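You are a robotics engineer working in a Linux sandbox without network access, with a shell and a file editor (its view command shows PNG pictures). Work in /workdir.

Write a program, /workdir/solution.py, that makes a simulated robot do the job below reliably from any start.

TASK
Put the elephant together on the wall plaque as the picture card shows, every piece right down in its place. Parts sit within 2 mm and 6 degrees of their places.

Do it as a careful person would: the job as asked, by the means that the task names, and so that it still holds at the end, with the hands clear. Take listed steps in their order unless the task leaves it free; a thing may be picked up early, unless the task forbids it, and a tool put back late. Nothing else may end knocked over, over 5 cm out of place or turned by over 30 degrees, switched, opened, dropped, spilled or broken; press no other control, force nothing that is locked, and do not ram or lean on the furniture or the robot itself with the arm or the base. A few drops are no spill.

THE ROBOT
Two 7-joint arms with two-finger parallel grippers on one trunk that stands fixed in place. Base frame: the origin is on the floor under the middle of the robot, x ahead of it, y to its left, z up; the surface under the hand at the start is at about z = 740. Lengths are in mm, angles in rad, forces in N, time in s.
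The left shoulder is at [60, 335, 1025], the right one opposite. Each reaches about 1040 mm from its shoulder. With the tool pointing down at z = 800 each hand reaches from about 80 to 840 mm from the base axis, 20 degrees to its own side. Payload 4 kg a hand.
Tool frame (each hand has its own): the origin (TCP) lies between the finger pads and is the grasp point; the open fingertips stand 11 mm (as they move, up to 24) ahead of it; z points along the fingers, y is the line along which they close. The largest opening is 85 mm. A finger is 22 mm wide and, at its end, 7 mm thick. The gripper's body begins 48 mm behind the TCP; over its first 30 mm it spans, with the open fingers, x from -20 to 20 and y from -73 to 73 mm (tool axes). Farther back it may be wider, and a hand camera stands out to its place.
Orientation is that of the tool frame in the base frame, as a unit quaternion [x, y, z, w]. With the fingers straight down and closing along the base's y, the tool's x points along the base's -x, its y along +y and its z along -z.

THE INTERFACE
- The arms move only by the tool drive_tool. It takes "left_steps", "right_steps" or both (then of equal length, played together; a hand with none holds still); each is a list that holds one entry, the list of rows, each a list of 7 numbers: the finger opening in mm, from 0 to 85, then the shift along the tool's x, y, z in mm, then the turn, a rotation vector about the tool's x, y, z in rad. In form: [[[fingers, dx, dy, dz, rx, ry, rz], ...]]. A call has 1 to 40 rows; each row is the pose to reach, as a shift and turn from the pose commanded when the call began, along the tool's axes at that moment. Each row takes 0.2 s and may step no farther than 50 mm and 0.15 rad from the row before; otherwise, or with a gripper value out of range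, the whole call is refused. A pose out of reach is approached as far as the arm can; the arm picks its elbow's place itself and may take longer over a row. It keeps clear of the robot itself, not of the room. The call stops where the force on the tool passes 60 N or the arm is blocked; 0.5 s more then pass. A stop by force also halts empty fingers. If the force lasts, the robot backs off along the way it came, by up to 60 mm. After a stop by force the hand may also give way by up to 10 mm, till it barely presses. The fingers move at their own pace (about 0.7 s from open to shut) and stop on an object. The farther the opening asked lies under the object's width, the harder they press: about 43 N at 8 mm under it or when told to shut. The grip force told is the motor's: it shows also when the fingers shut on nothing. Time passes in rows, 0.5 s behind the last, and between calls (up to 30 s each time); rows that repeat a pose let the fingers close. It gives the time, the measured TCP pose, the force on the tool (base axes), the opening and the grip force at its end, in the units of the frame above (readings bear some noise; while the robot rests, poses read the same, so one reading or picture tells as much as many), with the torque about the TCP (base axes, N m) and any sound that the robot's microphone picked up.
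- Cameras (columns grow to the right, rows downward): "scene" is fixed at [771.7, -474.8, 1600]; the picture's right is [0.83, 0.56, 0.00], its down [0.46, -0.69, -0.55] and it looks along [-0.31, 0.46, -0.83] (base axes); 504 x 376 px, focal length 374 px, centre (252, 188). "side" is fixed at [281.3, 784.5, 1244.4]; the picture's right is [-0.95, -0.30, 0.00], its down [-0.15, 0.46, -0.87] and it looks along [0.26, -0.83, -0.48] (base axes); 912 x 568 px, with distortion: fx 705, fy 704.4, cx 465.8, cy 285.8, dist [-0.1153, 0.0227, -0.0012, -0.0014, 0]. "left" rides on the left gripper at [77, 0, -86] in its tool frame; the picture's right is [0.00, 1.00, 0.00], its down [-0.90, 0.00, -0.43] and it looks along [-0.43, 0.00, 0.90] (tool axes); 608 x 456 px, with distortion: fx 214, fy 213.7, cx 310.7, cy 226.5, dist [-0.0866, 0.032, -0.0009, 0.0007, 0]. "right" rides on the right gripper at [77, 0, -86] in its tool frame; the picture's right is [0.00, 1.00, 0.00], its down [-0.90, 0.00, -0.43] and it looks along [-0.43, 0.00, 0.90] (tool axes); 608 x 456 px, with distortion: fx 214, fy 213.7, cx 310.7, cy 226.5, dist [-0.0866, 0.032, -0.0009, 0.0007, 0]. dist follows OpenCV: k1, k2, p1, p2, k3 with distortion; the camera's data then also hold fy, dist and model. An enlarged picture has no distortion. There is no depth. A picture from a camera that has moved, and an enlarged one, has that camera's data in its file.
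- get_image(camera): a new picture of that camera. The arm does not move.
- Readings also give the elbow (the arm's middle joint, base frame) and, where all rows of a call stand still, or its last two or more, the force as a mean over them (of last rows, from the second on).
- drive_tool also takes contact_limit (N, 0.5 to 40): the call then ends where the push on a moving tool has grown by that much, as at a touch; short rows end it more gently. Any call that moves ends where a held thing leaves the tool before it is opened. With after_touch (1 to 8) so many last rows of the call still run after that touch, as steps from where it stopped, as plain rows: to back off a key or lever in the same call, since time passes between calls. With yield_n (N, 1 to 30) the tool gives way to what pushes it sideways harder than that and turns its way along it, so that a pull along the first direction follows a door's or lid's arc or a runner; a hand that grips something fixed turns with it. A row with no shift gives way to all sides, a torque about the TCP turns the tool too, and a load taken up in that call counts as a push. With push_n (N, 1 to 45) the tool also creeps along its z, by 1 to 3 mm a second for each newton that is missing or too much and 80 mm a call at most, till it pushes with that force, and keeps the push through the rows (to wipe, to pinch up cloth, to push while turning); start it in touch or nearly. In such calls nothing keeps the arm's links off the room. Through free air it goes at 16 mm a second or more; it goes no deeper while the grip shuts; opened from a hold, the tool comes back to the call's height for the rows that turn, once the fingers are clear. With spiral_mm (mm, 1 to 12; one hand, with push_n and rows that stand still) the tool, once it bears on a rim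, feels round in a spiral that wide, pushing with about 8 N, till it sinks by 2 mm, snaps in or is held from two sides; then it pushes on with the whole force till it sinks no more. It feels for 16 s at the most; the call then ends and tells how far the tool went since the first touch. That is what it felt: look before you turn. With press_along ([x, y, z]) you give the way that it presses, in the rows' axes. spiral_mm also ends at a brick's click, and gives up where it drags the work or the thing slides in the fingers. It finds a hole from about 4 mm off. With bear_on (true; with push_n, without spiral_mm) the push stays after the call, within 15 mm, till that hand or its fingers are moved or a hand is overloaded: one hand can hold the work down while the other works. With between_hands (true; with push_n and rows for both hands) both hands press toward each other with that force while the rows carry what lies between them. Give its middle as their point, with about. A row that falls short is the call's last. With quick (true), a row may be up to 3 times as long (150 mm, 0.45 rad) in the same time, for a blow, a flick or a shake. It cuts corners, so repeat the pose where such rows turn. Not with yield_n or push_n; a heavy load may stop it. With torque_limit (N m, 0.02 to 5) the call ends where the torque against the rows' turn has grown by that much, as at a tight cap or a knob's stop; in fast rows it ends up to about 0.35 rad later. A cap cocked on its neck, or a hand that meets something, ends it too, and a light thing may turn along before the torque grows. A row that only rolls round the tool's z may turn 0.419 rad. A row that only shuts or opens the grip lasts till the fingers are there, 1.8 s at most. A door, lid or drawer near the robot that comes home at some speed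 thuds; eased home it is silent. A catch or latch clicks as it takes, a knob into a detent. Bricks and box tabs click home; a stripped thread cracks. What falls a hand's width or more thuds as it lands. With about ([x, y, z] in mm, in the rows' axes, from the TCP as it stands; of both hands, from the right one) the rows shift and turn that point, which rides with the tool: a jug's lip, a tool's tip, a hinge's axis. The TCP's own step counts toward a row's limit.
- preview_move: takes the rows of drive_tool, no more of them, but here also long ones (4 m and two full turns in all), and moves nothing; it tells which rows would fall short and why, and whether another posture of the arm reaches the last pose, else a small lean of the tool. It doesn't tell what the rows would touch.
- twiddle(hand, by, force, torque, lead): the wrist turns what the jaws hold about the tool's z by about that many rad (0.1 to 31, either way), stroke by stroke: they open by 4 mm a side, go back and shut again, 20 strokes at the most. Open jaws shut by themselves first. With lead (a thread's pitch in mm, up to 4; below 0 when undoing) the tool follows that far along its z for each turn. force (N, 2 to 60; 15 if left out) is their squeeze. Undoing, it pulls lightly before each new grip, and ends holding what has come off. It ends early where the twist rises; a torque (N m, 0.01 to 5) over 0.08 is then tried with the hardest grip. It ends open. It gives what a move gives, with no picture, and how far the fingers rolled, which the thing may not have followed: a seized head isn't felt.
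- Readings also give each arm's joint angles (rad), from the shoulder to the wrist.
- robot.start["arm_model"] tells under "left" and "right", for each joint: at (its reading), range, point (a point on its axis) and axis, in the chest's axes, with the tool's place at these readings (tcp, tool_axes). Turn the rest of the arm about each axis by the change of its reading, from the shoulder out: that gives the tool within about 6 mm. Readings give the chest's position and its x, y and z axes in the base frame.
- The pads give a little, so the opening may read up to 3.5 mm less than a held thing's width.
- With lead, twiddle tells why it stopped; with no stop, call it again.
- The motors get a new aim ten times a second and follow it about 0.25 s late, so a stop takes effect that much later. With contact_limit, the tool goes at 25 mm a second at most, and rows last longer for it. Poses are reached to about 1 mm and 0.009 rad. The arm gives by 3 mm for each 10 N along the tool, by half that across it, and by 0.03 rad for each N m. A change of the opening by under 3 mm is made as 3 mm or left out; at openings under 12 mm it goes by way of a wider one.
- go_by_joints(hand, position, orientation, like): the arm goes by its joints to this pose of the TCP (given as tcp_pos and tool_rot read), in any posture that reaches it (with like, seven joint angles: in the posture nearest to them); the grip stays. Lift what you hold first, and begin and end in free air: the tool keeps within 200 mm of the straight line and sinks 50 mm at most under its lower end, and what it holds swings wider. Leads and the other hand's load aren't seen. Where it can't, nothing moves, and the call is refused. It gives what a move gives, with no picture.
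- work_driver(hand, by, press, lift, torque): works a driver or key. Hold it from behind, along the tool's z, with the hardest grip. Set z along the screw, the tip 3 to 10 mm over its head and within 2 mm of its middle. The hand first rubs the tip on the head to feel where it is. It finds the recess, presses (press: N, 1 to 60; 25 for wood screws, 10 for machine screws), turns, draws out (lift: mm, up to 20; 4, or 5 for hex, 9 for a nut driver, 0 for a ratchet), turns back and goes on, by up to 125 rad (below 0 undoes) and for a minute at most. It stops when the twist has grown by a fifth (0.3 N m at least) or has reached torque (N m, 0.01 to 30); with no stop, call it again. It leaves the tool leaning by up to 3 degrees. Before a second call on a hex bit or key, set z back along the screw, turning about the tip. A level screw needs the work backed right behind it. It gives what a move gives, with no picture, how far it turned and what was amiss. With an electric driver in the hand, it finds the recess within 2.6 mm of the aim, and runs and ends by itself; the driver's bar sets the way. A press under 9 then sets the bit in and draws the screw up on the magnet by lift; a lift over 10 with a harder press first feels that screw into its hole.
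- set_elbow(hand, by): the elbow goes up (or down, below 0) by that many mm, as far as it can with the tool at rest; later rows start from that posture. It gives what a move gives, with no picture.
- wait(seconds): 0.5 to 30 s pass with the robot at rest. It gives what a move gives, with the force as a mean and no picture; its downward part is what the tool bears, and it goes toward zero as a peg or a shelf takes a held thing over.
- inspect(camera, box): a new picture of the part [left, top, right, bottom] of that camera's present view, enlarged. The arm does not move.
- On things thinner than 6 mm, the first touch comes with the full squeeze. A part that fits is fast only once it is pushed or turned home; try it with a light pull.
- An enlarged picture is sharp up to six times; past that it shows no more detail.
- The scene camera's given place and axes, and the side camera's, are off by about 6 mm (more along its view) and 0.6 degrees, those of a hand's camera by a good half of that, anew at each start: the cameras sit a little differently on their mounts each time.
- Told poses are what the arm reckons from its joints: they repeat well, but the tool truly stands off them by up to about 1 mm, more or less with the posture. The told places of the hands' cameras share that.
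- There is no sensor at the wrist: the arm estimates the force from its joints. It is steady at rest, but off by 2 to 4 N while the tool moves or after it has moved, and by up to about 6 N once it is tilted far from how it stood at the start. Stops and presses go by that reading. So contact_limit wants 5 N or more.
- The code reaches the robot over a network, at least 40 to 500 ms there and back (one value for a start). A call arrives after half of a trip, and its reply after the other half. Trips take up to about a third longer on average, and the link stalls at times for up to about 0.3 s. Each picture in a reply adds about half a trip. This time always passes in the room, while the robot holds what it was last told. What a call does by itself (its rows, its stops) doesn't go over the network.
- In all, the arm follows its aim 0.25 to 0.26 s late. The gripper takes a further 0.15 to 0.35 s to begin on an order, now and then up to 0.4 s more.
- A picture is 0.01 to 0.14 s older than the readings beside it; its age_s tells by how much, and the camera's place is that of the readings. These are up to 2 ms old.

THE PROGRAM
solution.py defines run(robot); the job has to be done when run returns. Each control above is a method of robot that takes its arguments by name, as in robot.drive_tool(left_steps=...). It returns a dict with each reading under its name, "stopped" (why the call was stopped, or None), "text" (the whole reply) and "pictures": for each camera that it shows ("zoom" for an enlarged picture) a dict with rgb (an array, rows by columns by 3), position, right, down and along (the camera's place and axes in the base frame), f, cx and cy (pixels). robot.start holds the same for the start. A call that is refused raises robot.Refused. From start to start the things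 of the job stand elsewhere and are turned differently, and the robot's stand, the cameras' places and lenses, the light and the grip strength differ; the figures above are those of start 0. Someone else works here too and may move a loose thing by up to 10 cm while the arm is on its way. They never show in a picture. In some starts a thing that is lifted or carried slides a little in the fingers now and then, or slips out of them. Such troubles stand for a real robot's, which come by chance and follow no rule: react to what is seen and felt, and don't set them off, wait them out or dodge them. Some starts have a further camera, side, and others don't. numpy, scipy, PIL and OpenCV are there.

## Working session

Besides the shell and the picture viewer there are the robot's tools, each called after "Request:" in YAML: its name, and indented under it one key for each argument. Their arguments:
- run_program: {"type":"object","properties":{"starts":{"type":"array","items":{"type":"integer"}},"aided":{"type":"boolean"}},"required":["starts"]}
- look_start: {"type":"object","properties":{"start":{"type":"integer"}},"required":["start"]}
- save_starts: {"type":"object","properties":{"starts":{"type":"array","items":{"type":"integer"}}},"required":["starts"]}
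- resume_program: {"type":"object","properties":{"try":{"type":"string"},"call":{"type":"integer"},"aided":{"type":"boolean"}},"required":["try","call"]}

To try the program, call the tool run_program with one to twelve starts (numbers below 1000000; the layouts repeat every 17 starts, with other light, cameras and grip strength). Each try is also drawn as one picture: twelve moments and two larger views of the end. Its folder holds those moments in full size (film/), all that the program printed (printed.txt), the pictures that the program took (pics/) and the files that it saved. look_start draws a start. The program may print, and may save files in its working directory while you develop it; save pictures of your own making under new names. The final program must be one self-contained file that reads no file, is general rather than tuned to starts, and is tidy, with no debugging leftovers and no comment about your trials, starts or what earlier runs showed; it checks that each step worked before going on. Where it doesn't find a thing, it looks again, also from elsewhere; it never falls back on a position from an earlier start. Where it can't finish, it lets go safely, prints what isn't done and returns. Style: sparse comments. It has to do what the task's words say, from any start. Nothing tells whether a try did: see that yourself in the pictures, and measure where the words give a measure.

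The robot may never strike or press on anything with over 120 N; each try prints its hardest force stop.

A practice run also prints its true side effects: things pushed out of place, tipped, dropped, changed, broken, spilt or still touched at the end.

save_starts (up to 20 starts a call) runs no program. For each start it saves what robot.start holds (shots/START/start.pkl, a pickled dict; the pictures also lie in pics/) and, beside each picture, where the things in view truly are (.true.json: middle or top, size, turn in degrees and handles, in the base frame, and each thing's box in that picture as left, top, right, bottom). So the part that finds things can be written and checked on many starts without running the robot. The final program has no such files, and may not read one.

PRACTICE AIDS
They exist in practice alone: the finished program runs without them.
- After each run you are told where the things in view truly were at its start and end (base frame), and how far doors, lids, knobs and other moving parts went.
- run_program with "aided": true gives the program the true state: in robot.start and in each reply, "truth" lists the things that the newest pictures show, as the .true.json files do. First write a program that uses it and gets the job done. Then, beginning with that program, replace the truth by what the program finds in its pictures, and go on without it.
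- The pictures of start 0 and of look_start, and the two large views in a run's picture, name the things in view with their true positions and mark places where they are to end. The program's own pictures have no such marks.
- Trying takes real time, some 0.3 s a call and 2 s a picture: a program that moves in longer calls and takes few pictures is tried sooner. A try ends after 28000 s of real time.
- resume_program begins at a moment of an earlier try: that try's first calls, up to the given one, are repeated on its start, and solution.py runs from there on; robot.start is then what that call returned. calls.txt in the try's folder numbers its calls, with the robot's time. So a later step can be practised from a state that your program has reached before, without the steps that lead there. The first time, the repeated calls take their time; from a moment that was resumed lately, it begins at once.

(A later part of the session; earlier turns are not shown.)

```bash
cd /workdir; cat src/c_vision.py
```

```text
# ---------------------------------------------------------------- seeing

def has_colour(rgb, colour):
    log = np.log(rgb + 8.0)
    a, b = log[..., 0] - log[..., 1], log[..., 1] - log[..., 2]
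    warm = (a - 0.4 * b > 0.16) & (a > 0.3) & (rgb[..., 0] - rgb[..., 1] > 18)
    if colour == "orange":
        overexposed = (rgb[..., 0] > 238) & (a > 0.1) & (b > 0.38) & (b < 0.55 + a)
        return warm | overexposed
    if colour == "red":
        return warm & ((b < 0.3 * a) | (a - 0.45 * b > 0.6))
    if colour == "yellow":
        return (b > 0.72) & (a > -0.1) & (a < 0.45 * b)
    if colour == "green":
        return (a < -0.15) & (b > 0.12 - 0.2 * a)
    return (a < -0.15) & (b < 0.12 - 0.2 * a)


# A view, with masks of the gripper and of things that have the sought colour, and what is about.
Sight = namedtuple("Sight", "view gripper alike relief")


class View:
    """An undistorted picture, the camera's pose, and the gripper that shows in it."""

    def __init__(self, rgb, focal, centre, camera, tool, opening):
        self.rgb, self.focal, self.centre = rgb, focal, np.asarray(centre, float)
        self.camera, self.tool, self.opening = camera, tool, opening

    @property
    def eye(self):
        return self.camera[:3, 3]

    def moved(self, T):
        return View(self.rgb, self.focal, self.centre, T @ self.camera, T @ self.tool, self.opening)

    def project(self, world):
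        local = (world - self.eye) @ self.camera[:3, :3]
        return local[..., :2] / np.maximum(local[..., 2:], 5) * self.focal + self.centre

    def ground(self, pixel, z):
        ray = self.camera[:3, :3] @ np.r_[(pixel - self.centre) / self.focal, 1]
        return self.eye + ray * (z - self.eye[2]) / min(ray[2], -1e-3)

    def scale(self, point):
        return self.focal / max((point - self.eye) @ self.camera[:3, 2], 5)

    def contains(self, pixels, margin):
        size = np.array(self.rgb.shape[1::-1])
        return np.all((pixels > margin) & (pixels < size - 1 - margin), -1)

    def blank(self):
        return np.zeros(self.rgb.shape[:2], np.uint8)

    def gripper_mask(self):
        mask = self.blank()
        parts = [np.vstack([finger_points(self.opening, side), grid((-18, 18), [30 * side], [-48])])
                 for side in (1, -1)]
        for part in parts + [grid((-20, 20), (-73, 73), (-48, -60))]:
            pixels = self.project(apply(self.tool, part)).astype(np.float32)
            fill(mask, cv2.convexHull(pixels)[:, 0])
        return grow(mask, self.focal / 70)

    def cut(self, corner, size, factor):
        """A rescaled part of this view, and the matrix that cuts it out."""
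        warp = np.c_[factor * np.eye(2), -factor * np.asarray(corner)]
        smooth = cv2.GaussianBlur(self.rgb, (0, 0), 0.35 / factor)
        rgb = cv2.warpAffine(smooth, warp, tuple(int(v * factor) for v in size))
        return View(rgb, self.focal * factor, (self.centre - corner) * factor, self.camera,
                    self.tool, self.opening), warp


def grow(mask, radius):
    width = 2 * max(1, round(radius)) + 1
    return cv2.dilate(mask, cv2.getStructuringElement(cv2.MORPH_ELLIPSE, (width, width)))


def edge_offsets(view, colour, pixels, normals, scale, reach):
    """How far along each normal the colour really ends, in pixels; nan where it does not."""
    step = max(0.4, 0.1 * scale)
    inner = round(max(scale, 3) / step)
    outer = round(max(1.2 * scale, 0.65 * reach * scale, 3.5) / step)
    span = round(max(reach * scale, 2.5) / step)
    ticks = np.arange(-span - 2 * inner, span + inner + outer + 1)
    where = (pixels[:, None] + ticks[:, None] * step * normals[:, None]).astype(np.float32)
    profile = cv2.remap(view.rgb, where[..., 0], where[..., 1], cv2.INTER_LINEAR,
                        borderMode=cv2.BORDER_REPLICATE)
    total = np.cumsum(has_colour(profile, colour), 1)
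    k = np.arange(-span, span + 1) + span + 2 * inner
    drop = (total[:, k] - total[:, k - inner]) / inner - (total[:, k + outer] - total[:, k]) / outer
    best = np.argmax(drop - 0.2 * np.abs(ticks[k]) / span, 1)
    rows, rough = np.arange(len(pixels))[:, None], k[best][:, None]

    # Sharpen on the part of the inner colour that light and shade outside cannot change.
    inside = profile[rows, rough - np.arange(inner // 2, inner + inner // 2)].mean(1)
    outside = unit(profile[rows, rough + np.arange(inner // 2, outer + 1)].mean(1) + 1)
    weights = unit(inside - (inside * outside).sum(1, keepdims=True) * outside)
    signal = (profile * weights[:, None]).sum(2)
    fall = -gaussian_filter1d(signal, max(0.7 / step, 1.5), axis=1, order=1)
    near = np.arange(-inner, inner // 2 + 1)
    window = fall[rows, rough + near]
    peak = np.maximum(window - 0.6 * window.max(1, keepdims=True), 0) + 1e-9
    offsets = (ticks[rough[:, 0]] + (peak * near).sum(1) / peak.sum(1)) * step
    return np.where(drop[rows[:, 0], best] > 0.45, offsets, np.nan)


def match_edges(thing, T, sight, reach):
    """Visible model edges with their picture normals and the pixels at which they are found."""
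    view, gripper, alike, relief = sight
    edges = thing.edges(apply(np.linalg.inv(T), view.eye))
    world = apply(T, edges.at)
    pixels = view.project(world)
    scale = view.scale(T[:3, 3])
    along = unit(view.project(apply(T, edges.at + 0.1 * edges.along)) - pixels)
    normals = np.c_[along[:, 1], -along[:, 0]]
    outward = view.project(apply(T, edges.at + 0.1 * edges.out)) - pixels
    normals *= np.sign((outward * normals).sum(1, keepdims=True))
    keep = view.contains(pixels, 8) & (lookup(gripper, pixels) == 0)
    keep &= ~relief.hides(world, view.eye)
    keep &= (edges.size * scale > 5) & (edges.size > 1.5 * reach)
    if isinstance(thing, Piece):
        alike = alike.copy()
        thing.draw(alike, view, T)
        keep &= np.isfinite(edges.size) | (lookup(alike, pixels + normals * (2 * scale + 1)) == 0)
    at, pixels, normals = edges.at[keep], pixels[keep], normals[keep]
    offsets = edge_offsets(view, thing.colour, pixels, normals, scale, reach) if len(at) else at[:, 0]
    return at, normals, pixels + offsets[:, None] * normals, scale


def fit(thing, start, sights, spread, reach, frame=None):
    """Fit a pose to the edges in the sights; gives it and the share of the edges that agree.

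    spread is the doubt in start, as shifts and turns in frame (by default the thing's own), and
    reach is how far off an edge is looked for.
    """
    frame = start if frame is None else frame
    local = np.linalg.inv(frame) @ start
    prior = np.diag(1 / np.square(spread))
    if thing.round:
        prior[3:, 3:] += 1e7 * np.outer(local[:3, 2], local[:3, 2])
    moved = frame
    for span in [reach, reach, max(reach * 0.7, 1), max(reach * 0.45, 1), 1.2, 1.0, 0.9]:
        matches = [(sight.view, *match_edges(thing, moved @ local, sight, span)) for sight in sights]
        for _ in range(3):
            hessian, gradient = prior.copy(), prior @ twist(np.linalg.inv(frame) @ moved)
            agree = []
            for view, at, normals, found, scale in matches:
                at = apply(local, at)
                to_camera = np.linalg.inv(view.camera) @ moved
                seen = apply(to_camera, at)
                rays = seen[:, :2] / seen[:, 2:]
                error = ((rays * view.focal + view.centre - found) * normals).sum(1)
                error = np.nan_to_num(error, nan=1e4)
                slope = np.c_[normals, -(normals * rays).sum(1)] * view.focal / seen[:, 2:]
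                slope = slope @ to_camera[:3, :3]
                jacobian = np.c_[slope, np.cross(at, slope)]
                noise = math.hypot(0.3, 0.12 * scale)
                limit = max(3 * noise, span * scale * (1.2 if span > 1.5 else 0.5))
                weight = 0.3 / noise ** 2 * np.maximum(1 - (error / limit) ** 2, 0) ** 2
                hessian += jacobian.T @ (jacobian * weight[:, None])
                gradient += jacobian.T @ (weight * error)
                agree.append(np.sum(np.abs(error) < 3 * noise) / max(len(error), 30))
            step = -np.linalg.solve(hessian, gradient)
            moved = moved @ pose(step[:3], step[3:])
    return moved @ local, min(agree)


def template(piece, T, view, size):
    """Weights for (own colour, maybe own colour, yellow) pixels, and the pixel of the origin."""
    shift = size / 2 - view.project(piece.centre(T))
    view = View(None, view.focal, view.centre + shift, view.camera, None, None)
    label = np.zeros((size, size), np.uint8)
    piece.draw(label, view, T)
    halo = grow(label, 3) > label
    if apply(np.linalg.inv(T), view.eye)[2] > piece.height:
        for kind, mark in piece.paint:
            if np.ptp(mark[:, 0]) > 4:
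                fill(label, view.project(apply(T, at_height(mark, piece.height))),
                     3 if kind == "yellow" else 2)
    x, y, w, h = cv2.boundingRect(halo.astype(np.uint8))
    weights = np.dstack([-1.0 * halo - 1.5 * (label > 1), label == 1, 2.0 * (label == 3)])
    weights = weights[y:y + h, x:x + w].astype(np.float32)
    return weights / np.maximum(weights, 0).sum(), size / 2 - np.array([x, y])


def candidates(piece, sight, upset):
    """Rough poses of a piece on the patches of its colour, as (score, pose), best first."""
    view = sight.view
    unknown = (sight.gripper | grow(sight.alike, view.focal / 150)) > 0
    own = (has_colour(view.rgb, piece.colour) & ~unknown).astype(np.uint8)
    own = cv2.morphologyEx(own, cv2.MORPH_OPEN, np.ones((2, 2), np.uint8))
    _, _, stats, middles = cv2.connectedComponentsWithStats(grow(own, view.focal / 150))
    found = []
    for (x, y, w, h, area), middle in zip(stats[1:], middles[1:]):
        support = sight.relief.support(view.ground(middle, TABLE_Z + 25))
        if support is None:
            continue
        scale = view.scale(view.ground(middle, support + piece.height / 2))
        if area < 0.3 * piece.area * scale ** 2 or max(w, h) > 260 * scale:
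            continue
        margin = (12 + 0.4 * np.abs(piece.outline).max()) * scale
        factor = (1.6 if piece.round else 0.8) / scale
        part, warp = view.cut(np.array([x, y]) - margin, np.array([w, h]) + 2 * margin, factor)
        hidden = cv2.warpAffine(unknown.astype(np.uint8), warp, part.rgb.shape[1::-1]) > 0
        sure = has_colour(part.rgb, piece.colour) & ~hidden
        layers = np.dstack([sure, sure + 0.6 * hidden, has_colour(part.rgb, "yellow")])
        layers = layers.astype(np.float32)
        scored = []
        for turn, height in piece.attitudes(upset):
            place = pose(view.ground(middle, support + height)) @ turn @ np.linalg.inv(piece.middle)
            weights, origin = template(piece, place, part, 130)
            if np.all(np.less_equal(weights.shape, layers.shape)):
                _, score, _, corner = cv2.minMaxLoc(cv2.matchTemplate(layers, weights, cv2.TM_CCORR))
                place[:3, 3] += part.ground(corner + origin, support + height) - piece.centre(place)
                scored.append((score, place))
        found += sorted(scored, key=lambda entry: -entry[0])[:10 if upset else 1]
    return sorted((entry for entry in found if entry[0] > 0.4), key=lambda entry: -entry[0])


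def plaque_guesses(view):
    """Poses of teal rectangles of the plaque's size, either way round."""
    z = TABLE_Z + BOARD_THICKNESS - BOARD_Z
    teal = has_colour(view.rgb, "teal").astype(np.uint8)
    teal = cv2.morphologyEx(teal, cv2.MORPH_OPEN, np.ones((2, 2), np.uint8))
    teal = cv2.morphologyEx(teal, cv2.MORPH_CLOSE, np.ones((5, 5), np.uint8))
    for contour in cv2.findContours(teal, cv2.RETR_EXTERNAL, cv2.CHAIN_APPROX_SIMPLE)[0]:
        flat = np.array([view.ground(pixel, z)[:2] for pixel in contour[:, 0]], np.float32)
        centre, size, angle = cv2.minAreaRect(flat)
        if np.allclose(sorted(size, reverse=True), PLAQUE_SIZE, rtol=0.15):
            yaw = math.radians(angle + (90 if size[0] < size[1] else 0))
            yield from (pose((*centre, z), (yaw + half) * UP) for half in (0, math.pi))
```

```bash
cd /workdir; cat src/d_arm.py; cat src/z_dev.py src/z_drop.py
```

```text
# ---------------------------------------------------------------- the arms

class Setback(Exception):
    """A step did not work out; the piece has to be looked for again."""


class Arm:
    def __init__(self, robot, hand):
        self.robot, self.hand, self.reply = robot, hand, robot.start
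        self.side = 1 if hand == "left" else -1
        self.shoulder = np.add(robot.start["chest position"], (60, 335 * self.side, 0))
        lens = robot.start["pictures"][hand]
        self.lens = np.array([[lens["f"], 0, lens["cx"]], [0, lens["f"], lens["cy"]], [0, 0, 1]])
        self.distortion = np.array(lens.get("dist", np.zeros(5)), float)
        self.picture_size = np.array(lens["rgb"].shape[1::-1], float)
        self.mount = pose(CAMERA_AXES.T @ CAMERA_AT)
        self.offset = np.zeros(3)
        self.opening = 85.0
        self.held = self.grip = self.width = None
        self.aim = self.tool

    def reading(self, name):
        return self.reply[f"{self.hand}_{name}"]

    @property
    def tool(self):
        return pose(self.offset + self.reading("tcp_pos"),
                    Rotation.from_quat(self.reading("tool_rot")).as_matrix())

    def wrist(self, T):
        return T[:3, 3] - WRIST_LENGTH * T[:3, 2] - self.shoulder

    def bearing(self, T):
        x, y, _ = self.wrist(T)
        return math.atan2(y, x)

    def winding(self, T, middle=math.pi - 0.27):
        """How far the last joint is turned from the stop at which the camera faces the robot."""
        turn = self.side * (yaw_and_lean(T)[0] - self.bearing(T))
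        return middle + math.remainder(turn - middle, 2 * math.pi)

    def reaches(self, T):
        wrist = self.wrist(T)
        span = np.linalg.norm(wrist)
        if not 320 < span < WRIST_REACH:
            return False
        droop = math.acos((span ** 2 + 314 ** 2 - 421 ** 2) / (2 * span * 314))
        forearm = pose(turn=droop * unit(np.cross(UP, wrist)))[:3, :3] @ wrist / span
        return forearm @ T[:3, 2] > -0.3 and 0.25 < self.winding(T) < 2 * math.pi - 0.75

    def path(self, waypoints, step, turn):
        """Poses through the waypoints that turn the wrist the way round that it can go."""
        def state(T, winding):
            return np.r_[T[:3, 3], self.bearing(T) + self.side * winding, yaw_and_lean(T)[1]]

        last = state(self.tool, self.winding(self.tool, math.pi - self.reading("joint angles")[6]))
        poses = []
        for T in waypoints:
            change = state(T, self.winding(T)) - last
            count = max(np.linalg.norm(change[:3]) / step, np.linalg.norm(change[3:]) / turn)
            for share in np.linspace(0, 1, int(count) + 2)[1:]:
                between = last + share * change
                poses.append(tool_pose(between[:3], between[3], between[4:]))
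            last = last + change
        return poses

    def rows(self, poses):
        base = np.linalg.inv(self.aim)
        rows = [[float(self.opening), *map(float, twist(base @ T))] for T in poses]
        return {f"{self.hand}_steps": [rows]}

    def drive(self, poses, **options):
        """Run through the poses; True if the last one is reached."""
        self.reply = self.robot.drive_tool(**self.rows(poses), **options)
        miss = twist(np.linalg.inv(poses[-1]) @ self.tool)
        reached = np.linalg.norm(miss[:3]) < 2.5 and np.linalg.norm(miss[3:]) < 0.025
        free = reached and not self.reply["stopped"]
        self.aim = poses[-1] @ pose(0.3 * miss[:3], 0.3 * miss[3:]) if free else self.tool
        if self.held:
            self.held.pose = self.tool @ self.grip
            if self.reading("opening") < self.opening + 1.5:
                self.held = None
                raise Setback("it slipped out of the fingers")
        return reached

    def move(self, *waypoints, step=40.0):
        for _ in range(3):
            poses = self.path(waypoints, step, 0.12) + [waypoints[-1]] * SETTLING_ROWS
            for first in range(0, len(poses), 24):
                reached = self.drive(poses[first:first + 24])
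                if self.reply["stopped"]:
                    raise Setback("the arm was stopped on its way")
            if reached:
                return
            waypoints = waypoints[-1:]
        raise Setback("the arm fell short")

    def lower(self, *waypoints, force=7.0):
        """Go on till the end or a touch; gives the way that is left."""
        self.drive(self.path(waypoints, 3.5, 0.12)[:40], contact_limit=force)
        return np.linalg.norm(waypoints[-1][:3, 3] - self.tool[:3, 3])

    def press(self, force):
        """Push straight down, circling a little so that nothing jams."""
        sway = [pose((x, y, 0)) @ self.tool for x, y in circle((0, 0), 0.8, 8)]
        self.drive([self.tool] * 2 + sway + [self.tool] * 2, push_n=force,
                   press_along=list(map(float, -self.tool[2, :3])))

    def set_fingers(self, opening, rows=3):
        self.opening = float(np.clip(opening, 0, 85))
        self.drive([self.aim] * rows)

    def can_follow(self, waypoints):
        poses = self.path(waypoints, 250.0, 0.8)[:40]
        return "fall short" not in self.robot.preview_move(**self.rows(poses))["text"]

    def look(self, region=None, margin=12.0):
        """A picture enlarged to some points with a margin in mm, or else the whole view."""
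        size, middle = self.picture_size, self.picture_size / 2
        if region is not None:
            camera = self.tool @ pose(turn=CAMERA_AXES) @ self.mount
            seen = apply(np.linalg.inv(camera), region)
            seen[:, 2] = np.maximum(seen[:, 2], np.abs(seen[:, :2]).max(1) / 1.5)
            pixels = cv2.projectPoints(seen, np.zeros(3), np.zeros(3), self.lens, self.distortion)[0]
            border = margin * self.lens[0, 0] / seen[:, 2].mean()
            low = np.maximum(pixels.min((0, 1)) - border, 0)
            high = np.minimum(pixels.max((0, 1)) + border, size)
            size = size * np.clip(((high - low) / size).max(), 0.2, 1)
            middle = np.clip((low + high) / 2, size / 2, self.picture_size - size / 2)
        box = [int(v) for v in np.r_[middle - size / 2, middle + size / 2]]
        shot = self.robot.inspect(camera=self.hand, box=box)["pictures"]["zoom"]
        axes = Rotation.from_matrix(np.transpose([shot["right"], shot["down"], shot["along"]]))
        camera = pose(self.tool[:3, 3], axes.as_matrix()) @ self.mount
        rgb = cv2.GaussianBlur(np.asarray(shot["rgb"], np.float32), (0, 0), 0.7)
        return View(rgb, shot["f"], (shot["cx"] - 0.5, shot["cy"] - 0.5), camera, self.tool,
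                    self.reading("opening"))


class Relief:
    """Heights of the table, the card, the board and some things on it, grown by 2 mm."""
    CORNER = np.array([-550.0, -400.0])

    def __init__(self, board, things):
        self.to_board = np.linalg.inv(board)
        self.heights = np.full((800, 1100), BOARD_Z - BOARD_THICKNESS, np.float32)
        sides = [BOARD_X, BOARD_Y]
        self.add(board, RECTANGLE * np.ptp(sides, 1) + np.mean(sides, 1), BOARD_Z)
        for thing in things:
            if tilt(thing.pose) < 0.7:
                self.add(thing.pose, thing.outline, thing.height)
                for peg in thing.pegs:
                    self.add(thing.pose, peg, thing.height + PEG_HEIGHT)
            else:
                cloud = apply(self.to_board @ thing.pose, thing.points)
                hull = cv2.convexHull(cloud[:, :2].astype(np.float32))[:, 0]
                self.add(board, hull, cloud[:, 2].max())
        self.top = self.heights.max()
        behind = np.arange(len(self.heights), dtype=np.float32) + self.CORNER[1] - CARD_FOOT
        card = BOARD_Z - BOARD_THICKNESS + CARD_SLOPE * behind
        self.heights = grow(np.maximum(self.heights, card[:, None].astype(np.float32)), 2)

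    def add(self, T, polygon, z):
        face = apply(self.to_board @ T, at_height(polygon, z))
        layer = np.full_like(self.heights, -1e3)
        fill(layer, face[:, :2] - self.CORNER, float(face[:, 2].max()))
        np.maximum(self.heights, layer, out=self.heights)

    def gaps(self, cloud):
        cloud = apply(self.to_board, cloud)
        return cloud[:, 2] - lookup(self.heights, cloud[:, :2] - self.CORNER)

    def clearance(self, T, cloud):
        return self.gaps(apply(T, cloud)).min()

    def hides(self, cloud, eye):
        rays = unit(eye - cloud)
        return np.any([self.gaps(cloud + way * rays) < -2 for way in (1, 4, 8, 13, 20, 30)], 0)

    def support(self, point):
        """The height on which a piece would lie there; None off the working area."""
        x, y, _ = apply(self.to_board, point)
        if abs(x) < 520 and -300 < y < CARD_FOOT + 10:
            return point[2] - np.median(self.gaps(patch(point, 8)))
        return None


# ======== development tail
import pickle, sys, time, traceback, os
np.set_printoptions(suppress=True, precision=2, linewidth=200)
NUM = {}
_LOG = open('log.txt', 'w'); _print = print
def print(*a, **k):
    _print(*a, file=_LOG, flush=True)
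    if not str(a[0]).startswith(' '): _print(*a)
DEV = dict(n=0, calls=0, pics=0, truth={}, job=None)
def _fmt(T):
    return f"{np.round(T[:3,3],1)} yaw {math.degrees(math.atan2(T[1,0],T[0,0])):.1f} tilt {math.degrees(tilt(T)):.1f}"
_fit = fit
def fit(thing, start, sights, spread, reach, frame=None):
    T, share = _fit(thing, start, sights, spread, reach, frame)
    DEV['n'] += 1
    who = sys._getframe(1).f_code.co_name
    if who == '<genexpr>': who = 'slid'
    if who == 'sights': return T, share
    d = twist(np.linalg.inv(start) @ T)
    print(f"   fit{DEV['n']} {who} {thing.name} pics {[NUM.get(id(s.view.rgb)) for s in sights]} share {share:.2f} -> {_fmt(T)} d {d[:3]} {np.degrees(d[3:])}")
    ims = []
    for sight in sights:
        view = sight.view
        im = view.rgb.clip(0,255).astype(np.uint8).copy()
        for m, col in zip(sight[1:3], ((255,0,255),(0,255,255))):
            cv2.drawContours(im, cv2.findContours(m, cv2.RETR_LIST, cv2.CHAIN_APPROX_NONE)[0], -1, col, 1)
        at, normals, found, scale = match_edges(thing, T, sight, 1.0)
        px = view.project(apply(T, at)); e = ((px-found)*normals).sum(1)
        for q, x in zip(px, e):
            col = (255,0,0) if np.isnan(x) else (0,255,0) if abs(x) < 3*math.hypot(.3,.12*scale) else (0,0,255)
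            cv2.circle(im, (int(q[0]*8), int(q[1]*8)), 10, col, -1, cv2.LINE_AA, 3)
        cv2.putText(im, f"{DEV['n']} {who} {thing.name} {share:.2f}", (4,16), 0, .55, (255,255,255), 2)
        ims.append(cv2.resize(im, (608,456)))
    cv2.imwrite(f"fit{DEV['n']:03d}.jpg", np.hstack(ims)[...,::-1], [1, 80])
    return T, share
_look = Arm.look
def look(self, region=None, margin=12.0):
    v = _look(self, region, margin); DEV['pics'] += 1; v.number = NUM[id(v.rgb)] = DEV['pics']
    job = DEV['job']
    state = dict(rgb=cv2.imencode('.png', DEV['shot']['rgb'])[1], focal=v.focal, centre=v.centre, camera=v.camera, tool=v.tool, opening=v.opening, hand=self.hand,
                 pieces={p.name: (p.pose, p.seated) for p in job.pieces}, plaque=job.plaque.pose, board=job.board, grip=self.grip, held=self.held and self.held.name, width=self.width, call=DEV['calls'])
    pickle.dump(state, open(f'view{v.number:03d}.pkl', 'wb'))
    print(f"   pic{v.number} {self.hand} f {v.focal:.0f} eye {v.eye.round()} call {DEV['calls']}")
    return v
Arm.look = look
_drive = Arm.drive
def drive(self, poses, **options):
    try:
        return _drive(self, poses, **options)
    finally:
        m = self.tool[:3,3]-poses[-1][:3,3]; r = self.reply
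        who = sys._getframe(1).f_code.co_name + '<' + sys._getframe(2).f_code.co_name
        extra = [l for l in r['text'].split('\n') if not l.startswith(('left_','right_','t:','chest','left joints','right joints'))]
        print(f"  c{DEV['calls']} t{r['t']} {self.hand} {who} n{len(poses)} {list(options.values())[:1] or ''} at {self.tool[:3,3].round(1)} miss {m.round(1)} {np.degrees(twist(np.linalg.inv(poses[-1])@self.tool)[3:]).round(1)} w{self.winding(self.tool):.1f} j7 {self.reading('joint angles')[6]:.1f} o{self.opening:.0f}/{self.reading('opening')} F{self.reading('ft_force')}", *[e[:70] for e in extra])
Arm.drive = drive
def _wrap(name, show):
    f = getattr(Job, name)
    def g(self, *a, **k):
        t = time.process_time(); r = f(self, *a, **k); print(f" {name}", show(self, r, *a), f"cpu {time.process_time()-t:.1f}"); return r
    setattr(Job, name, g)
_wrap('plan', lambda s, r, p, *a: f"{p.name} none" if r[0] is None else f"{p.name} {r[0].arm.hand} cost {r[0].cost:.1f} gcost {r[0].grasp.cost} w {r[0].grasp.width:.1f} open {r[0].opening:.0f} pitch {180-math.degrees(tilt(r[0].grasp.tool)):.0f} target {r[1][:3,3].round()}")
_wrap('calibrate', lambda s, r, arm: f"{arm.hand} mount {CAMERA_AXES@arm.mount[:3,3]} {np.degrees(twist(arm.mount)[3:])} offset {arm.offset} plaque {_fmt(s.plaque.pose)}")
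_wrap('seat_in', lambda s, r, p, *a: f"{p.name} seated {r is not None} rel {twist(np.linalg.inv(s.plaque.pose@p.home)@(p.pose if r is None else r))[:3]} {np.degrees(twist(np.linalg.inv(s.plaque.pose@p.home)@(p.pose if r is None else r))[3:])}")
_wrap('spot_pieces', lambda s, r, v, w, *a: '; '.join(f"{p.name}: {'-' if p.pose is None else _fmt(p.pose)}" for p in w))
_cand = candidates
def candidates(piece, sight, upset):
    r = _cand(piece, sight, upset); print('   cand', piece.name, upset, [(round(s,2), T[:2,3].round().tolist(), round(math.degrees(tilt(T)))) for s, T in r[:10]]); return r
_init = Job.__init__
def init(self, robot):
    _init(self, robot); DEV['job'] = self
Job.__init__ = init
class Proxy:
    def __init__(self, robot): self.r = robot
    def __getattr__(self, name):
        f = getattr(self.r, name)
        if name in ('start', 'Refused'): return f
        def g(**k):
            DEV['calls'] += 1; r = f(**k)
            if name == 'inspect': DEV['shot'] = r['pictures']['zoom']
            if name == 'preview_move': print('   preview', r['text'][:200].replace('\n', ' '))
            return r
        return g
_run = run
def run(robot):
    try:
        _run(Proxy(robot))
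    except Exception:
        print(traceback.format_exc())
    print('calls', DEV['calls'], 'pics', DEV['pics'], 'cpu', time.process_time())

# ---- practice: topple some pieces first
_assemble = Job.assemble
def assemble(self):
    self.park(self.arms[1]); self.active = self.arms[0]
    self.find_plaque(self.arms[0]); self.board = self.plaque.pose
    for arm in self.arms: self.calibrate(arm)
    self.search()
    rng = np.random.default_rng(int(abs(self.robot.start['pictures']['scene']['rgb'].sum())) % 100000)
    for i in rng.permutation(DROP)[:4]:
        piece = self.pieces[i]
        try:
            if piece.pose is None or tilt(piece.pose) > .5: continue
            ready, self.ready = self.ready, lambda p: False
            try: arm = self.fetch(piece)
            finally: del self.ready
            spot = piece.centre() if rng.random() < .6 else apply(self.plaque.pose, (rng.uniform(-90, 90), rng.uniform(-50, 50), 0))
            for _ in range(60):
                way = rng.uniform(0, 2*math.pi); lean = rng.uniform(.7, 1.15)
                T = tool_pose(np.r_[spot[:2], 800], yaw_and_lean(arm.tool)[0] + rng.uniform(-.7, .7), (lean*math.cos(way), lean*math.sin(way), 0))
                T = self.raised(arm, T, self.relief(piece))
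                if arm.reaches(T) and arm.can_follow([T]): break
            self.travel(arm, T); arm.held = None; arm.set_fingers(arm.width + 25); piece.pose = None
            arm.move(arm.tool @ pose(-30*UP))
            print('DROPPED', piece.name, np.round(spot))
            arm.move(lifted(tool_pose(arm.tool[:3, 3], yaw_and_lean(arm.tool)[0]), 40))
        except Setback as e:
            print('DROP failed', e); self.free_hand()
    for p in self.pieces: p.pose = None
    print('GO', DEV['calls'])
    for _ in range(ROUNDS):
        for piece in self.pieces:
            if not piece.seated and (piece.base is None or piece.base.seated): self.place(piece)
        if self.review(): return
Job.assemble = assemble
DROP = [0, 0, 1, 4, 5, 8, 8, 6, 2]
ATTEMPTS, ROUNDS = 7, 1
```

```bash
cd /workdir; sed -n 1,350p src/e_job.py
```

```text
# ---------------------------------------------------------------- the job

Pick = namedtuple("Pick", "cost arm grasp opening")


def levelled(T, z=None):
    """The pose without its tilt, and at another height if one is given."""
    x, y, own = T[:3, 3]
    yaw = math.atan2(T[1, 0] - T[0, 1], T[0, 0] + T[1, 1])
    return pose((x, y, own if z is None else z), yaw * UP)


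def turned(T, yaw):
    return pose(T[:3, 3], yaw * UP) @ pose(turn=T[:3, :3])


def squared_up(piece, T):
    """The pose with the piece's face exactly level or upright, if it is nearly so."""
    square = round(tilt(T) / (math.pi / 2)) * math.pi / 2
    if abs(tilt(T) - square) > 0.3:
        return None
    correction = pose(turn=(square - tilt(T)) * unit(np.cross(UP, T[:3, 2])))
    return pose(piece.centre(T)) @ correction @ pose(-piece.centre(T)) @ T


YAWS = sorted(np.arange(-11, 13) * math.pi / 12, key=abs)
PLAQUE_CORNERS = at_height(Plaque.outline, 0)
CLOSE_LOOKS = [(150, 150), (350, 140), (350, -60), (150, -130), (0, 0), (-150, -130), (-350, -60),
               (-350, 140), (-150, 150)]


class Job:
    def __init__(self, robot):
        self.robot = robot
        self.arms = [Arm(robot, "left"), Arm(robot, "right")]
        self.pieces = elephant()
        self.plaque = Plaque(self.pieces)
        self.board = self.active = None
        self.misses = Counter()

    # -------- getting about

    def relief(self, without=None):
        return Relief(self.plaque.pose if self.board is None else self.board,
                      [thing for thing in [self.plaque, *self.pieces]
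                       if thing.pose is not None and thing is not without])

    def raised(self, arm, T, relief, opening=None):
        """The pose, lifted as far as the hand and its load need to pass over everything."""
        cloud = gripper_points(arm.opening if opening is None else opening)
        if arm.held:
            cloud = np.vstack([cloud, apply(arm.grip, arm.held.points)])
        over_all = self.board[2, 3] + max(CARRY_HEIGHT, relief.top + 9)
        return lifted(T, max(0, over_all - apply(T, cloud)[:, 2].min(),
                             9 - relief.clearance(T, cloud)))

    def rise(self, arm):
        arm.move(self.raised(arm, arm.tool, self.relief(arm.held)), step=20.0)

    def travel(self, arm, target, opening=None):
        """Bring the hand to the target, or to a safe height over it."""
        if self.active not in (None, arm):
            self.park(self.active)
        self.active = arm
        relief = self.relief(arm.held)
        if self.raised(arm, arm.tool, relief)[2, 3] > arm.tool[2, 3] + 8:
            self.rise(arm)
        if opening is not None:
            arm.opening = opening
        arm.move(*[self.raised(arm, T, relief) for T in arm.path([target], 110.0, 0.35)])

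    def park(self, arm):
        aside = tool_pose(arm.shoulder + (320, 105 * arm.side, -15), arm.side * 1.0)
        if self.board is None:
            arm.move(aside)
        else:
            self.travel(arm, aside, 85)
        self.active = None

    def viewpoint(self, arm, point, radius, offset, like=None):
        """A tool pose near `like` that shows a round patch from about point + offset."""
        yaw = yaw_and_lean(arm.tool if like is None else like)[0]
        winding = arm.winding(arm.tool if like is None else like)
        homeward = unit((arm.shoulder - point) * (1, 1, 0))
        options = []
        for back, turn, pitch in itertools.product((0, 40, 90, 150, 220, 300), YAWS, (0, 0.2, 0.4)):
            eye = point + offset + back * homeward
            T = tool_pose(eye, yaw + turn) @ pose(turn=(0, pitch, 0)) @ pose(-CAMERA_AT)
            x, y, z = CAMERA_AXES.T @ T[:3, :3].T @ (point - eye)
            half = math.atan(radius / np.linalg.norm(point - eye))
            cropped = max(abs(math.atan2(y, z) + 0.2), abs(math.atan2(x, z)) - 0.25) + half - 0.6
            options.append((back / 40 + abs(arm.winding(T) - winding) + 2 * pitch
                            + 20 * max(cropped, 0), T))
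        for _, T in sorted(options, key=lambda option: option[0]):
            if arm.reaches(T):
                return T
        raise Setback("there is no place to look from")

    def look_at(self, arm, point, radius, offset, like=None):
        self.travel(arm, self.viewpoint(arm, point, radius, offset, like),
                    None if arm.held else 85)
        return arm.look(patch(point, radius), 0)

    def nearest_arm(self, point):
        return min(self.arms, key=lambda arm: np.linalg.norm(arm.shoulder - point)
                   - (100 if arm is self.active else 0))

    # -------- knowing where things are

    def sight(self, view, thing):
        alike = view.blank()
        colours = ("orange", "red") if thing.colour == "orange" else (thing.colour,)
        for other in self.pieces:
            if other is not thing and other.pose is not None and other.colour in colours:
                other.draw(alike, view, other.pose)
        if thing.colour == "orange":
            fill(alike, view.project(apply(self.plaque.pose, at_height(points("painted legs"), 0))))
        return Sight(view, view.gripper_mask(), alike, self.relief(thing))

    def set_plaque(self, T):
        for piece in self.pieces:
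            if piece.seated:
                piece.pose = T @ np.linalg.inv(self.plaque.pose) @ piece.pose
        self.plaque.pose = T

    def spot_plaque(self, view):
        last, fits = self.plaque.pose, []
        for guess in plaque_guesses(view):
            if last is None or guess[:3, 0] @ last[:3, 0] > 0:
                self.set_plaque(guess)
                fits.append(fit(self.plaque, guess, [self.sight(view, self.plaque)],
                                (8, 8, 8, 0.02, 0.02, 0.05), 8.0))
        T, share = max(fits, key=lambda result: result[1], default=(None, 0))
        found = share > GOOD_FIT
        self.set_plaque(levelled(T, None if last is None else last[2, 3]) if found else last)
        return found

    def find_plaque(self, arm):
        for x, y in ((480, 150), (520, 0), (420, 300), (600, 150)):
            target = tool_pose((x, y * arm.side, TABLE_Z + 270), arm.side * 1.0)
            if self.board is None:
                arm.move(target)
            else:
                self.travel(arm, target)
            ahead = grid((400, 800), (-250, 300), [TABLE_Z])
            if self.spot_plaque(arm.look(ahead, 0)) or self.spot_plaque(arm.look()):
                return
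        raise Setback("the plaque cannot be found")

    def track_plaque(self, view):
        start = levelled(self.plaque.pose, self.board[2, 3])
        T, share = fit(self.plaque, start, [self.sight(view, self.plaque)],
                       (3, 3, 0.6, 0.002, 0.002, 0.02), 3.0)
        if share > GOOD_FIT - 0.15:
            self.set_plaque(T)
        return share > GOOD_FIT - 0.15

    def calibrate(self, arm):
        """Find how the hand camera sits from views of the plaque, and its height by a touch."""
        centre, seen = self.plaque.pose[:3, 3].copy(), []
        for winding, shift in ((0.6, (-60, 70)), (0.6, (-60, -70)), (2.1, (0, 0)), (3.7, (30, 0))):
            like = tool_pose(centre, arm.bearing(tool_pose(centre, 0)) + arm.side * winding)
            view = self.look_at(arm, centre, 130, np.r_[shift, 240], like)
            T, share = fit(self.plaque, self.plaque.pose, [self.sight(view, self.plaque)],
                           (8, 8, 8, 0.03, 0.03, 0.03), 9.0)
            if share > GOOD_FIT:
                seen.append((view.camera, apply(np.linalg.inv(view.camera) @ T, PLAQUE_CORNERS)))
        if len(seen) < 3:
            return False

        def errors(v):
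            corners = apply(self.plaque.pose @ pose(v[6:9], v[9:]), PLAQUE_CORNERS)
            misses = [apply(camera @ pose(v[:3], v[3:6]), local) - corners for camera, local in seen]
            return np.r_[np.ravel(misses) / 0.3, v[:6] / (4, 4, 4, 0.006, 0.006, 0.006)]

        best = least_squares(errors, np.zeros(12), x_scale="jac").x
        arm.mount = arm.mount @ pose(best[:3], best[3:6])
        plaque = self.plaque.pose @ pose(best[6:9], best[9:])

        bare = apply(plaque, (-50, -40, 0))
        touch = turned(tool_pose(bare + fingertip(16) * UP, 0), yaw_and_lean(arm.tool)[0])
        if not arm.reaches(lifted(touch, CARRY_HEIGHT)):
            touch[:3, 3] = apply(plaque, (105, -55, fingertip(16)))
        self.travel(arm, touch, 16)
        arm.move(lifted(touch, 12))
        arm.lower(lifted(touch, -9), force=6.0)
        error = arm.tool[2, 3] - touch[2, 3]
        self.rise(arm)
        if abs(error) < 8:
            arm.mount = pose(CAMERA_AXES.T @ (-error * UP)) @ arm.mount
            plaque = lifted(plaque, error)
        if arm is self.arms[0]:
            self.board = self.plaque.pose = levelled(plaque)
        else:
            arm.offset = (self.board[2, 3] - plaque[2, 3]) * UP
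        return True

    def sights(self, piece, guess, views):
        """Of two views the first is shifted, so that the arm's errors don't make their rays miss."""
        sights = [self.sight(view, piece) for view in views]
        if len(views) == 2:
            centres = [piece.centre(fit(piece, guess, [sight], (3, 3, 2, 0.03, 0.03, 0.1), 3.0)[0])
                       for sight in sights]
            across = unit(np.cross(centres[0] - views[0].eye, centres[1] - views[1].eye))
            miss = np.clip((centres[1] - centres[0]) @ across, -1.5, 1.5)
            sights[0] = sights[0]._replace(view=views[0].moved(pose(miss * across)))
        return sights

    def resting_pose(self, piece, guess, views):
        """Fit a piece that lies somewhere; it is taken as level unless a tilt fits better."""
        sights = self.sights(piece, guess, views)
        T, share = fit(piece, guess, sights, (5, 5, 3, 0.15, 0.15, 0.15), 5.0)
        if share < 0.9:
            T, share = max((T, share), fit(piece, T, sights, (3, 3, 2, 0.1, 0.1, 0.1), 3.0),
                           key=lambda result: result[1])
        level = squared_up(piece, T)
        if level is None:
            return T, share
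        level, level_share = fit(piece, level, sights, (2, 2, 2, 1e-4, 1e-4, 0.05), 2.5,
                                 pose(piece.centre(level)))
        return (level, level_share) if level_share > share - 0.06 else (T, share)

    def spot_pieces(self, views, wanted, upset=False):
        """Give poses to those of the wanted pieces that are seen; upset also tries toppled ones."""
        view, fits = views[-1], []
        for piece in wanted:
            toppled = upset or piece.round
            rough = candidates(piece, self.sight(view, piece), toppled)
            for score, guess in rough[:10 if toppled else 2]:
                T, share = self.resting_pose(piece, guess, views)
                shown = view.contains(view.project(apply(T, piece.points)), 0).mean()
                if (share > GOOD_FIT + 0.1 and shown > 0.8
                        and np.linalg.norm(piece.centre(T) - piece.centre(guess)) < 15):
                    fits.append((share + score - 0.04 * tilt(T), piece, T))
        taken = view.blank()
        for _, piece, T in sorted(fits, key=lambda entry: -entry[0]):
            if piece.pose is None and not lookup(taken, view.project(piece.centre(T)[None])):
                piece.pose = T
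                piece.draw(taken, view, T)

    def look_down(self, point, radius):
        point = np.r_[point[:2], self.board[2, 3]]
        return self.look_at(self.nearest_arm(point), point, radius, (radius + 120) * UP)

    def look_for_plaque(self):
        view = self.look_down(self.plaque.pose[:3, 3], 170)
        if not (self.track_plaque(view) or self.spot_plaque(view)):
            self.find_plaque(self.active)
        return view

    def search(self, near=None):
        """Find the plaque and all loose pieces anew: widely at first, then from close by."""
        def missing():
            return [piece for piece in self.pieces if piece.pose is None]

        for piece in self.pieces:
            if not piece.seated:
                piece.pose = None
        views = [self.look_for_plaque()]
        self.spot_pieces(views, missing())
        wide = [] if near is None else [(near, 120)]
        wide += [(apply(self.board, (x, 50, 0)), 190) for x in (-240, 240)]
        close = [[(apply(self.board, (x, y, 0)), 150)] for x, y in CLOSE_LOOKS]
        for looks in [wide, *close]:
            for point, radius in looks:
                if missing():
                    views.append(self.look_down(point, radius))
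                    self.spot_pieces(views[-1:], missing())
            while views:
                self.spot_pieces([views.pop(0)], missing(), upset=True)

    # -------- choosing a way

    def picks(self, piece, T, relief):
        """Grasps that an arm can take on the piece at T, best first."""
        options = []
        for grasp in piece.grasps:
            tool = T @ grasp.tool
            if tool[2, 2] > -0.55 or abs(tool[2, 1]) > 0.45:
                continue
            arms = [arm for arm in self.arms if arm.reaches(lifted(tool, 45))]
            if not arms or relief.clearance(tool, gripper_points(grasp.width - 1)) < 0.8:
                continue
            for play, extra in ((22, 0), (14, 0.3), (8, 1)):
                opening = min(grasp.width + play, 85)
                if min(relief.clearance(tool, gripper_points(o))
                       for o in (opening, (opening + grasp.width) / 2)) > 0.8:
                    cost = (grasp.cost + extra + 3 * abs(tool[2, 1]) + 6 * (1 + tool[2, 2])
                            + 2 * self.misses[id(grasp)])
                    options += [Pick(cost + np.linalg.norm(arm.wrist(tool)) / 400
                                     + abs(arm.winding(tool) - 2.6) / 10, arm, grasp, opening)
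                                for arm in arms]
                    break
        return sorted(options, key=lambda pick: pick.cost)

    @staticmethod
    def can_let_go(arm, tool, width, relief):
        return arm.reaches(lifted(tool, 40)) and all(
            relief.clearance(tool, gripper_points(opening)) > 0.2 for opening in (width, width + 6))

    def goal(self, piece):
        if piece.base is None or not piece.base.seated:
            return self.plaque.pose @ piece.home
        return piece.base.pose @ np.linalg.inv(piece.base.home) @ piece.home

    def in_the_way(self, piece):
        """The loose pieces that lie on the place of this one."""
        to_place = np.linalg.inv(self.goal(piece))
        return [other for other in self.pieces
                if other is not piece and not other.seated and other.pose is not None
                and depth_in(piece.outline, apply(to_place @ other.pose, other.points)[:, :2]).max() > 0]

    def ready(self, piece):
        return (piece.base is None or piece.base.seated) and not self.in_the_way(piece)

    def to_seat(self, piece, arm, grip, width, now, relief):
        """The tool pose that puts the piece in its place, if the hand can take it."""
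        goal = self.goal(piece)
        goals = [goal]
        if piece.round:
            yaw = twist(np.linalg.inv(goal) @ levelled(now @ grip))[5]
            goals = [goal @ pose(turn=(yaw + turn) * UP) for turn in YAWS]
        for goal in goals:
            tool = goal @ np.linalg.inv(grip)
            if tool[2, 2] > -0.9:
                break
            if self.can_let_go(arm, tool, width, relief):
                return tool
        return None

    def free_spots(self, piece, relief):
        """For each arm some bare places on the board, on its side but near the middle."""
        radius = min(np.abs(piece.outline).max(), 32)
        disc = np.vstack([patch(UP, r) for r in np.arange(3, radius + 16, 5)])
        spots = apply(self.board, grid(np.arange(BOARD_X[0] + 35, BOARD_X[1] - 34, 20),
                                       np.arange(BOARD_Y[0] + 35, BOARD_Y[1] - 34, 20), [BOARD_Z]))
        spots = [spot for spot in spots if relief.clearance(pose(spot), disc) > 0]
        return {arm: sorted(spots, key=lambda spot: math.dist(spot[:2], (520, 150 * arm.side)))[:30:3]
                for arm in self.arms}

    def on_board(self, piece, arm, grip, width, attitude, relief, spots):
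        """Poses of the piece, in some attitude but turned any way, in which the arm can leave it."""
        if (attitude @ np.linalg.inv(grip))[2, 2] > -0.55:
            return
        for spot, yaw in itertools.product(spots, YAWS):
            T = turned(attitude, yaw)
            cloud = apply(T, piece.points)
            T[:3, 3] += spot - np.r_[piece.centre(T)[:2], cloud[:, 2].min()]
            if (self.can_let_go(arm, T @ np.linalg.inv(grip), width, relief)
                    and relief.clearance(T, piece.points) > -0.5):
```

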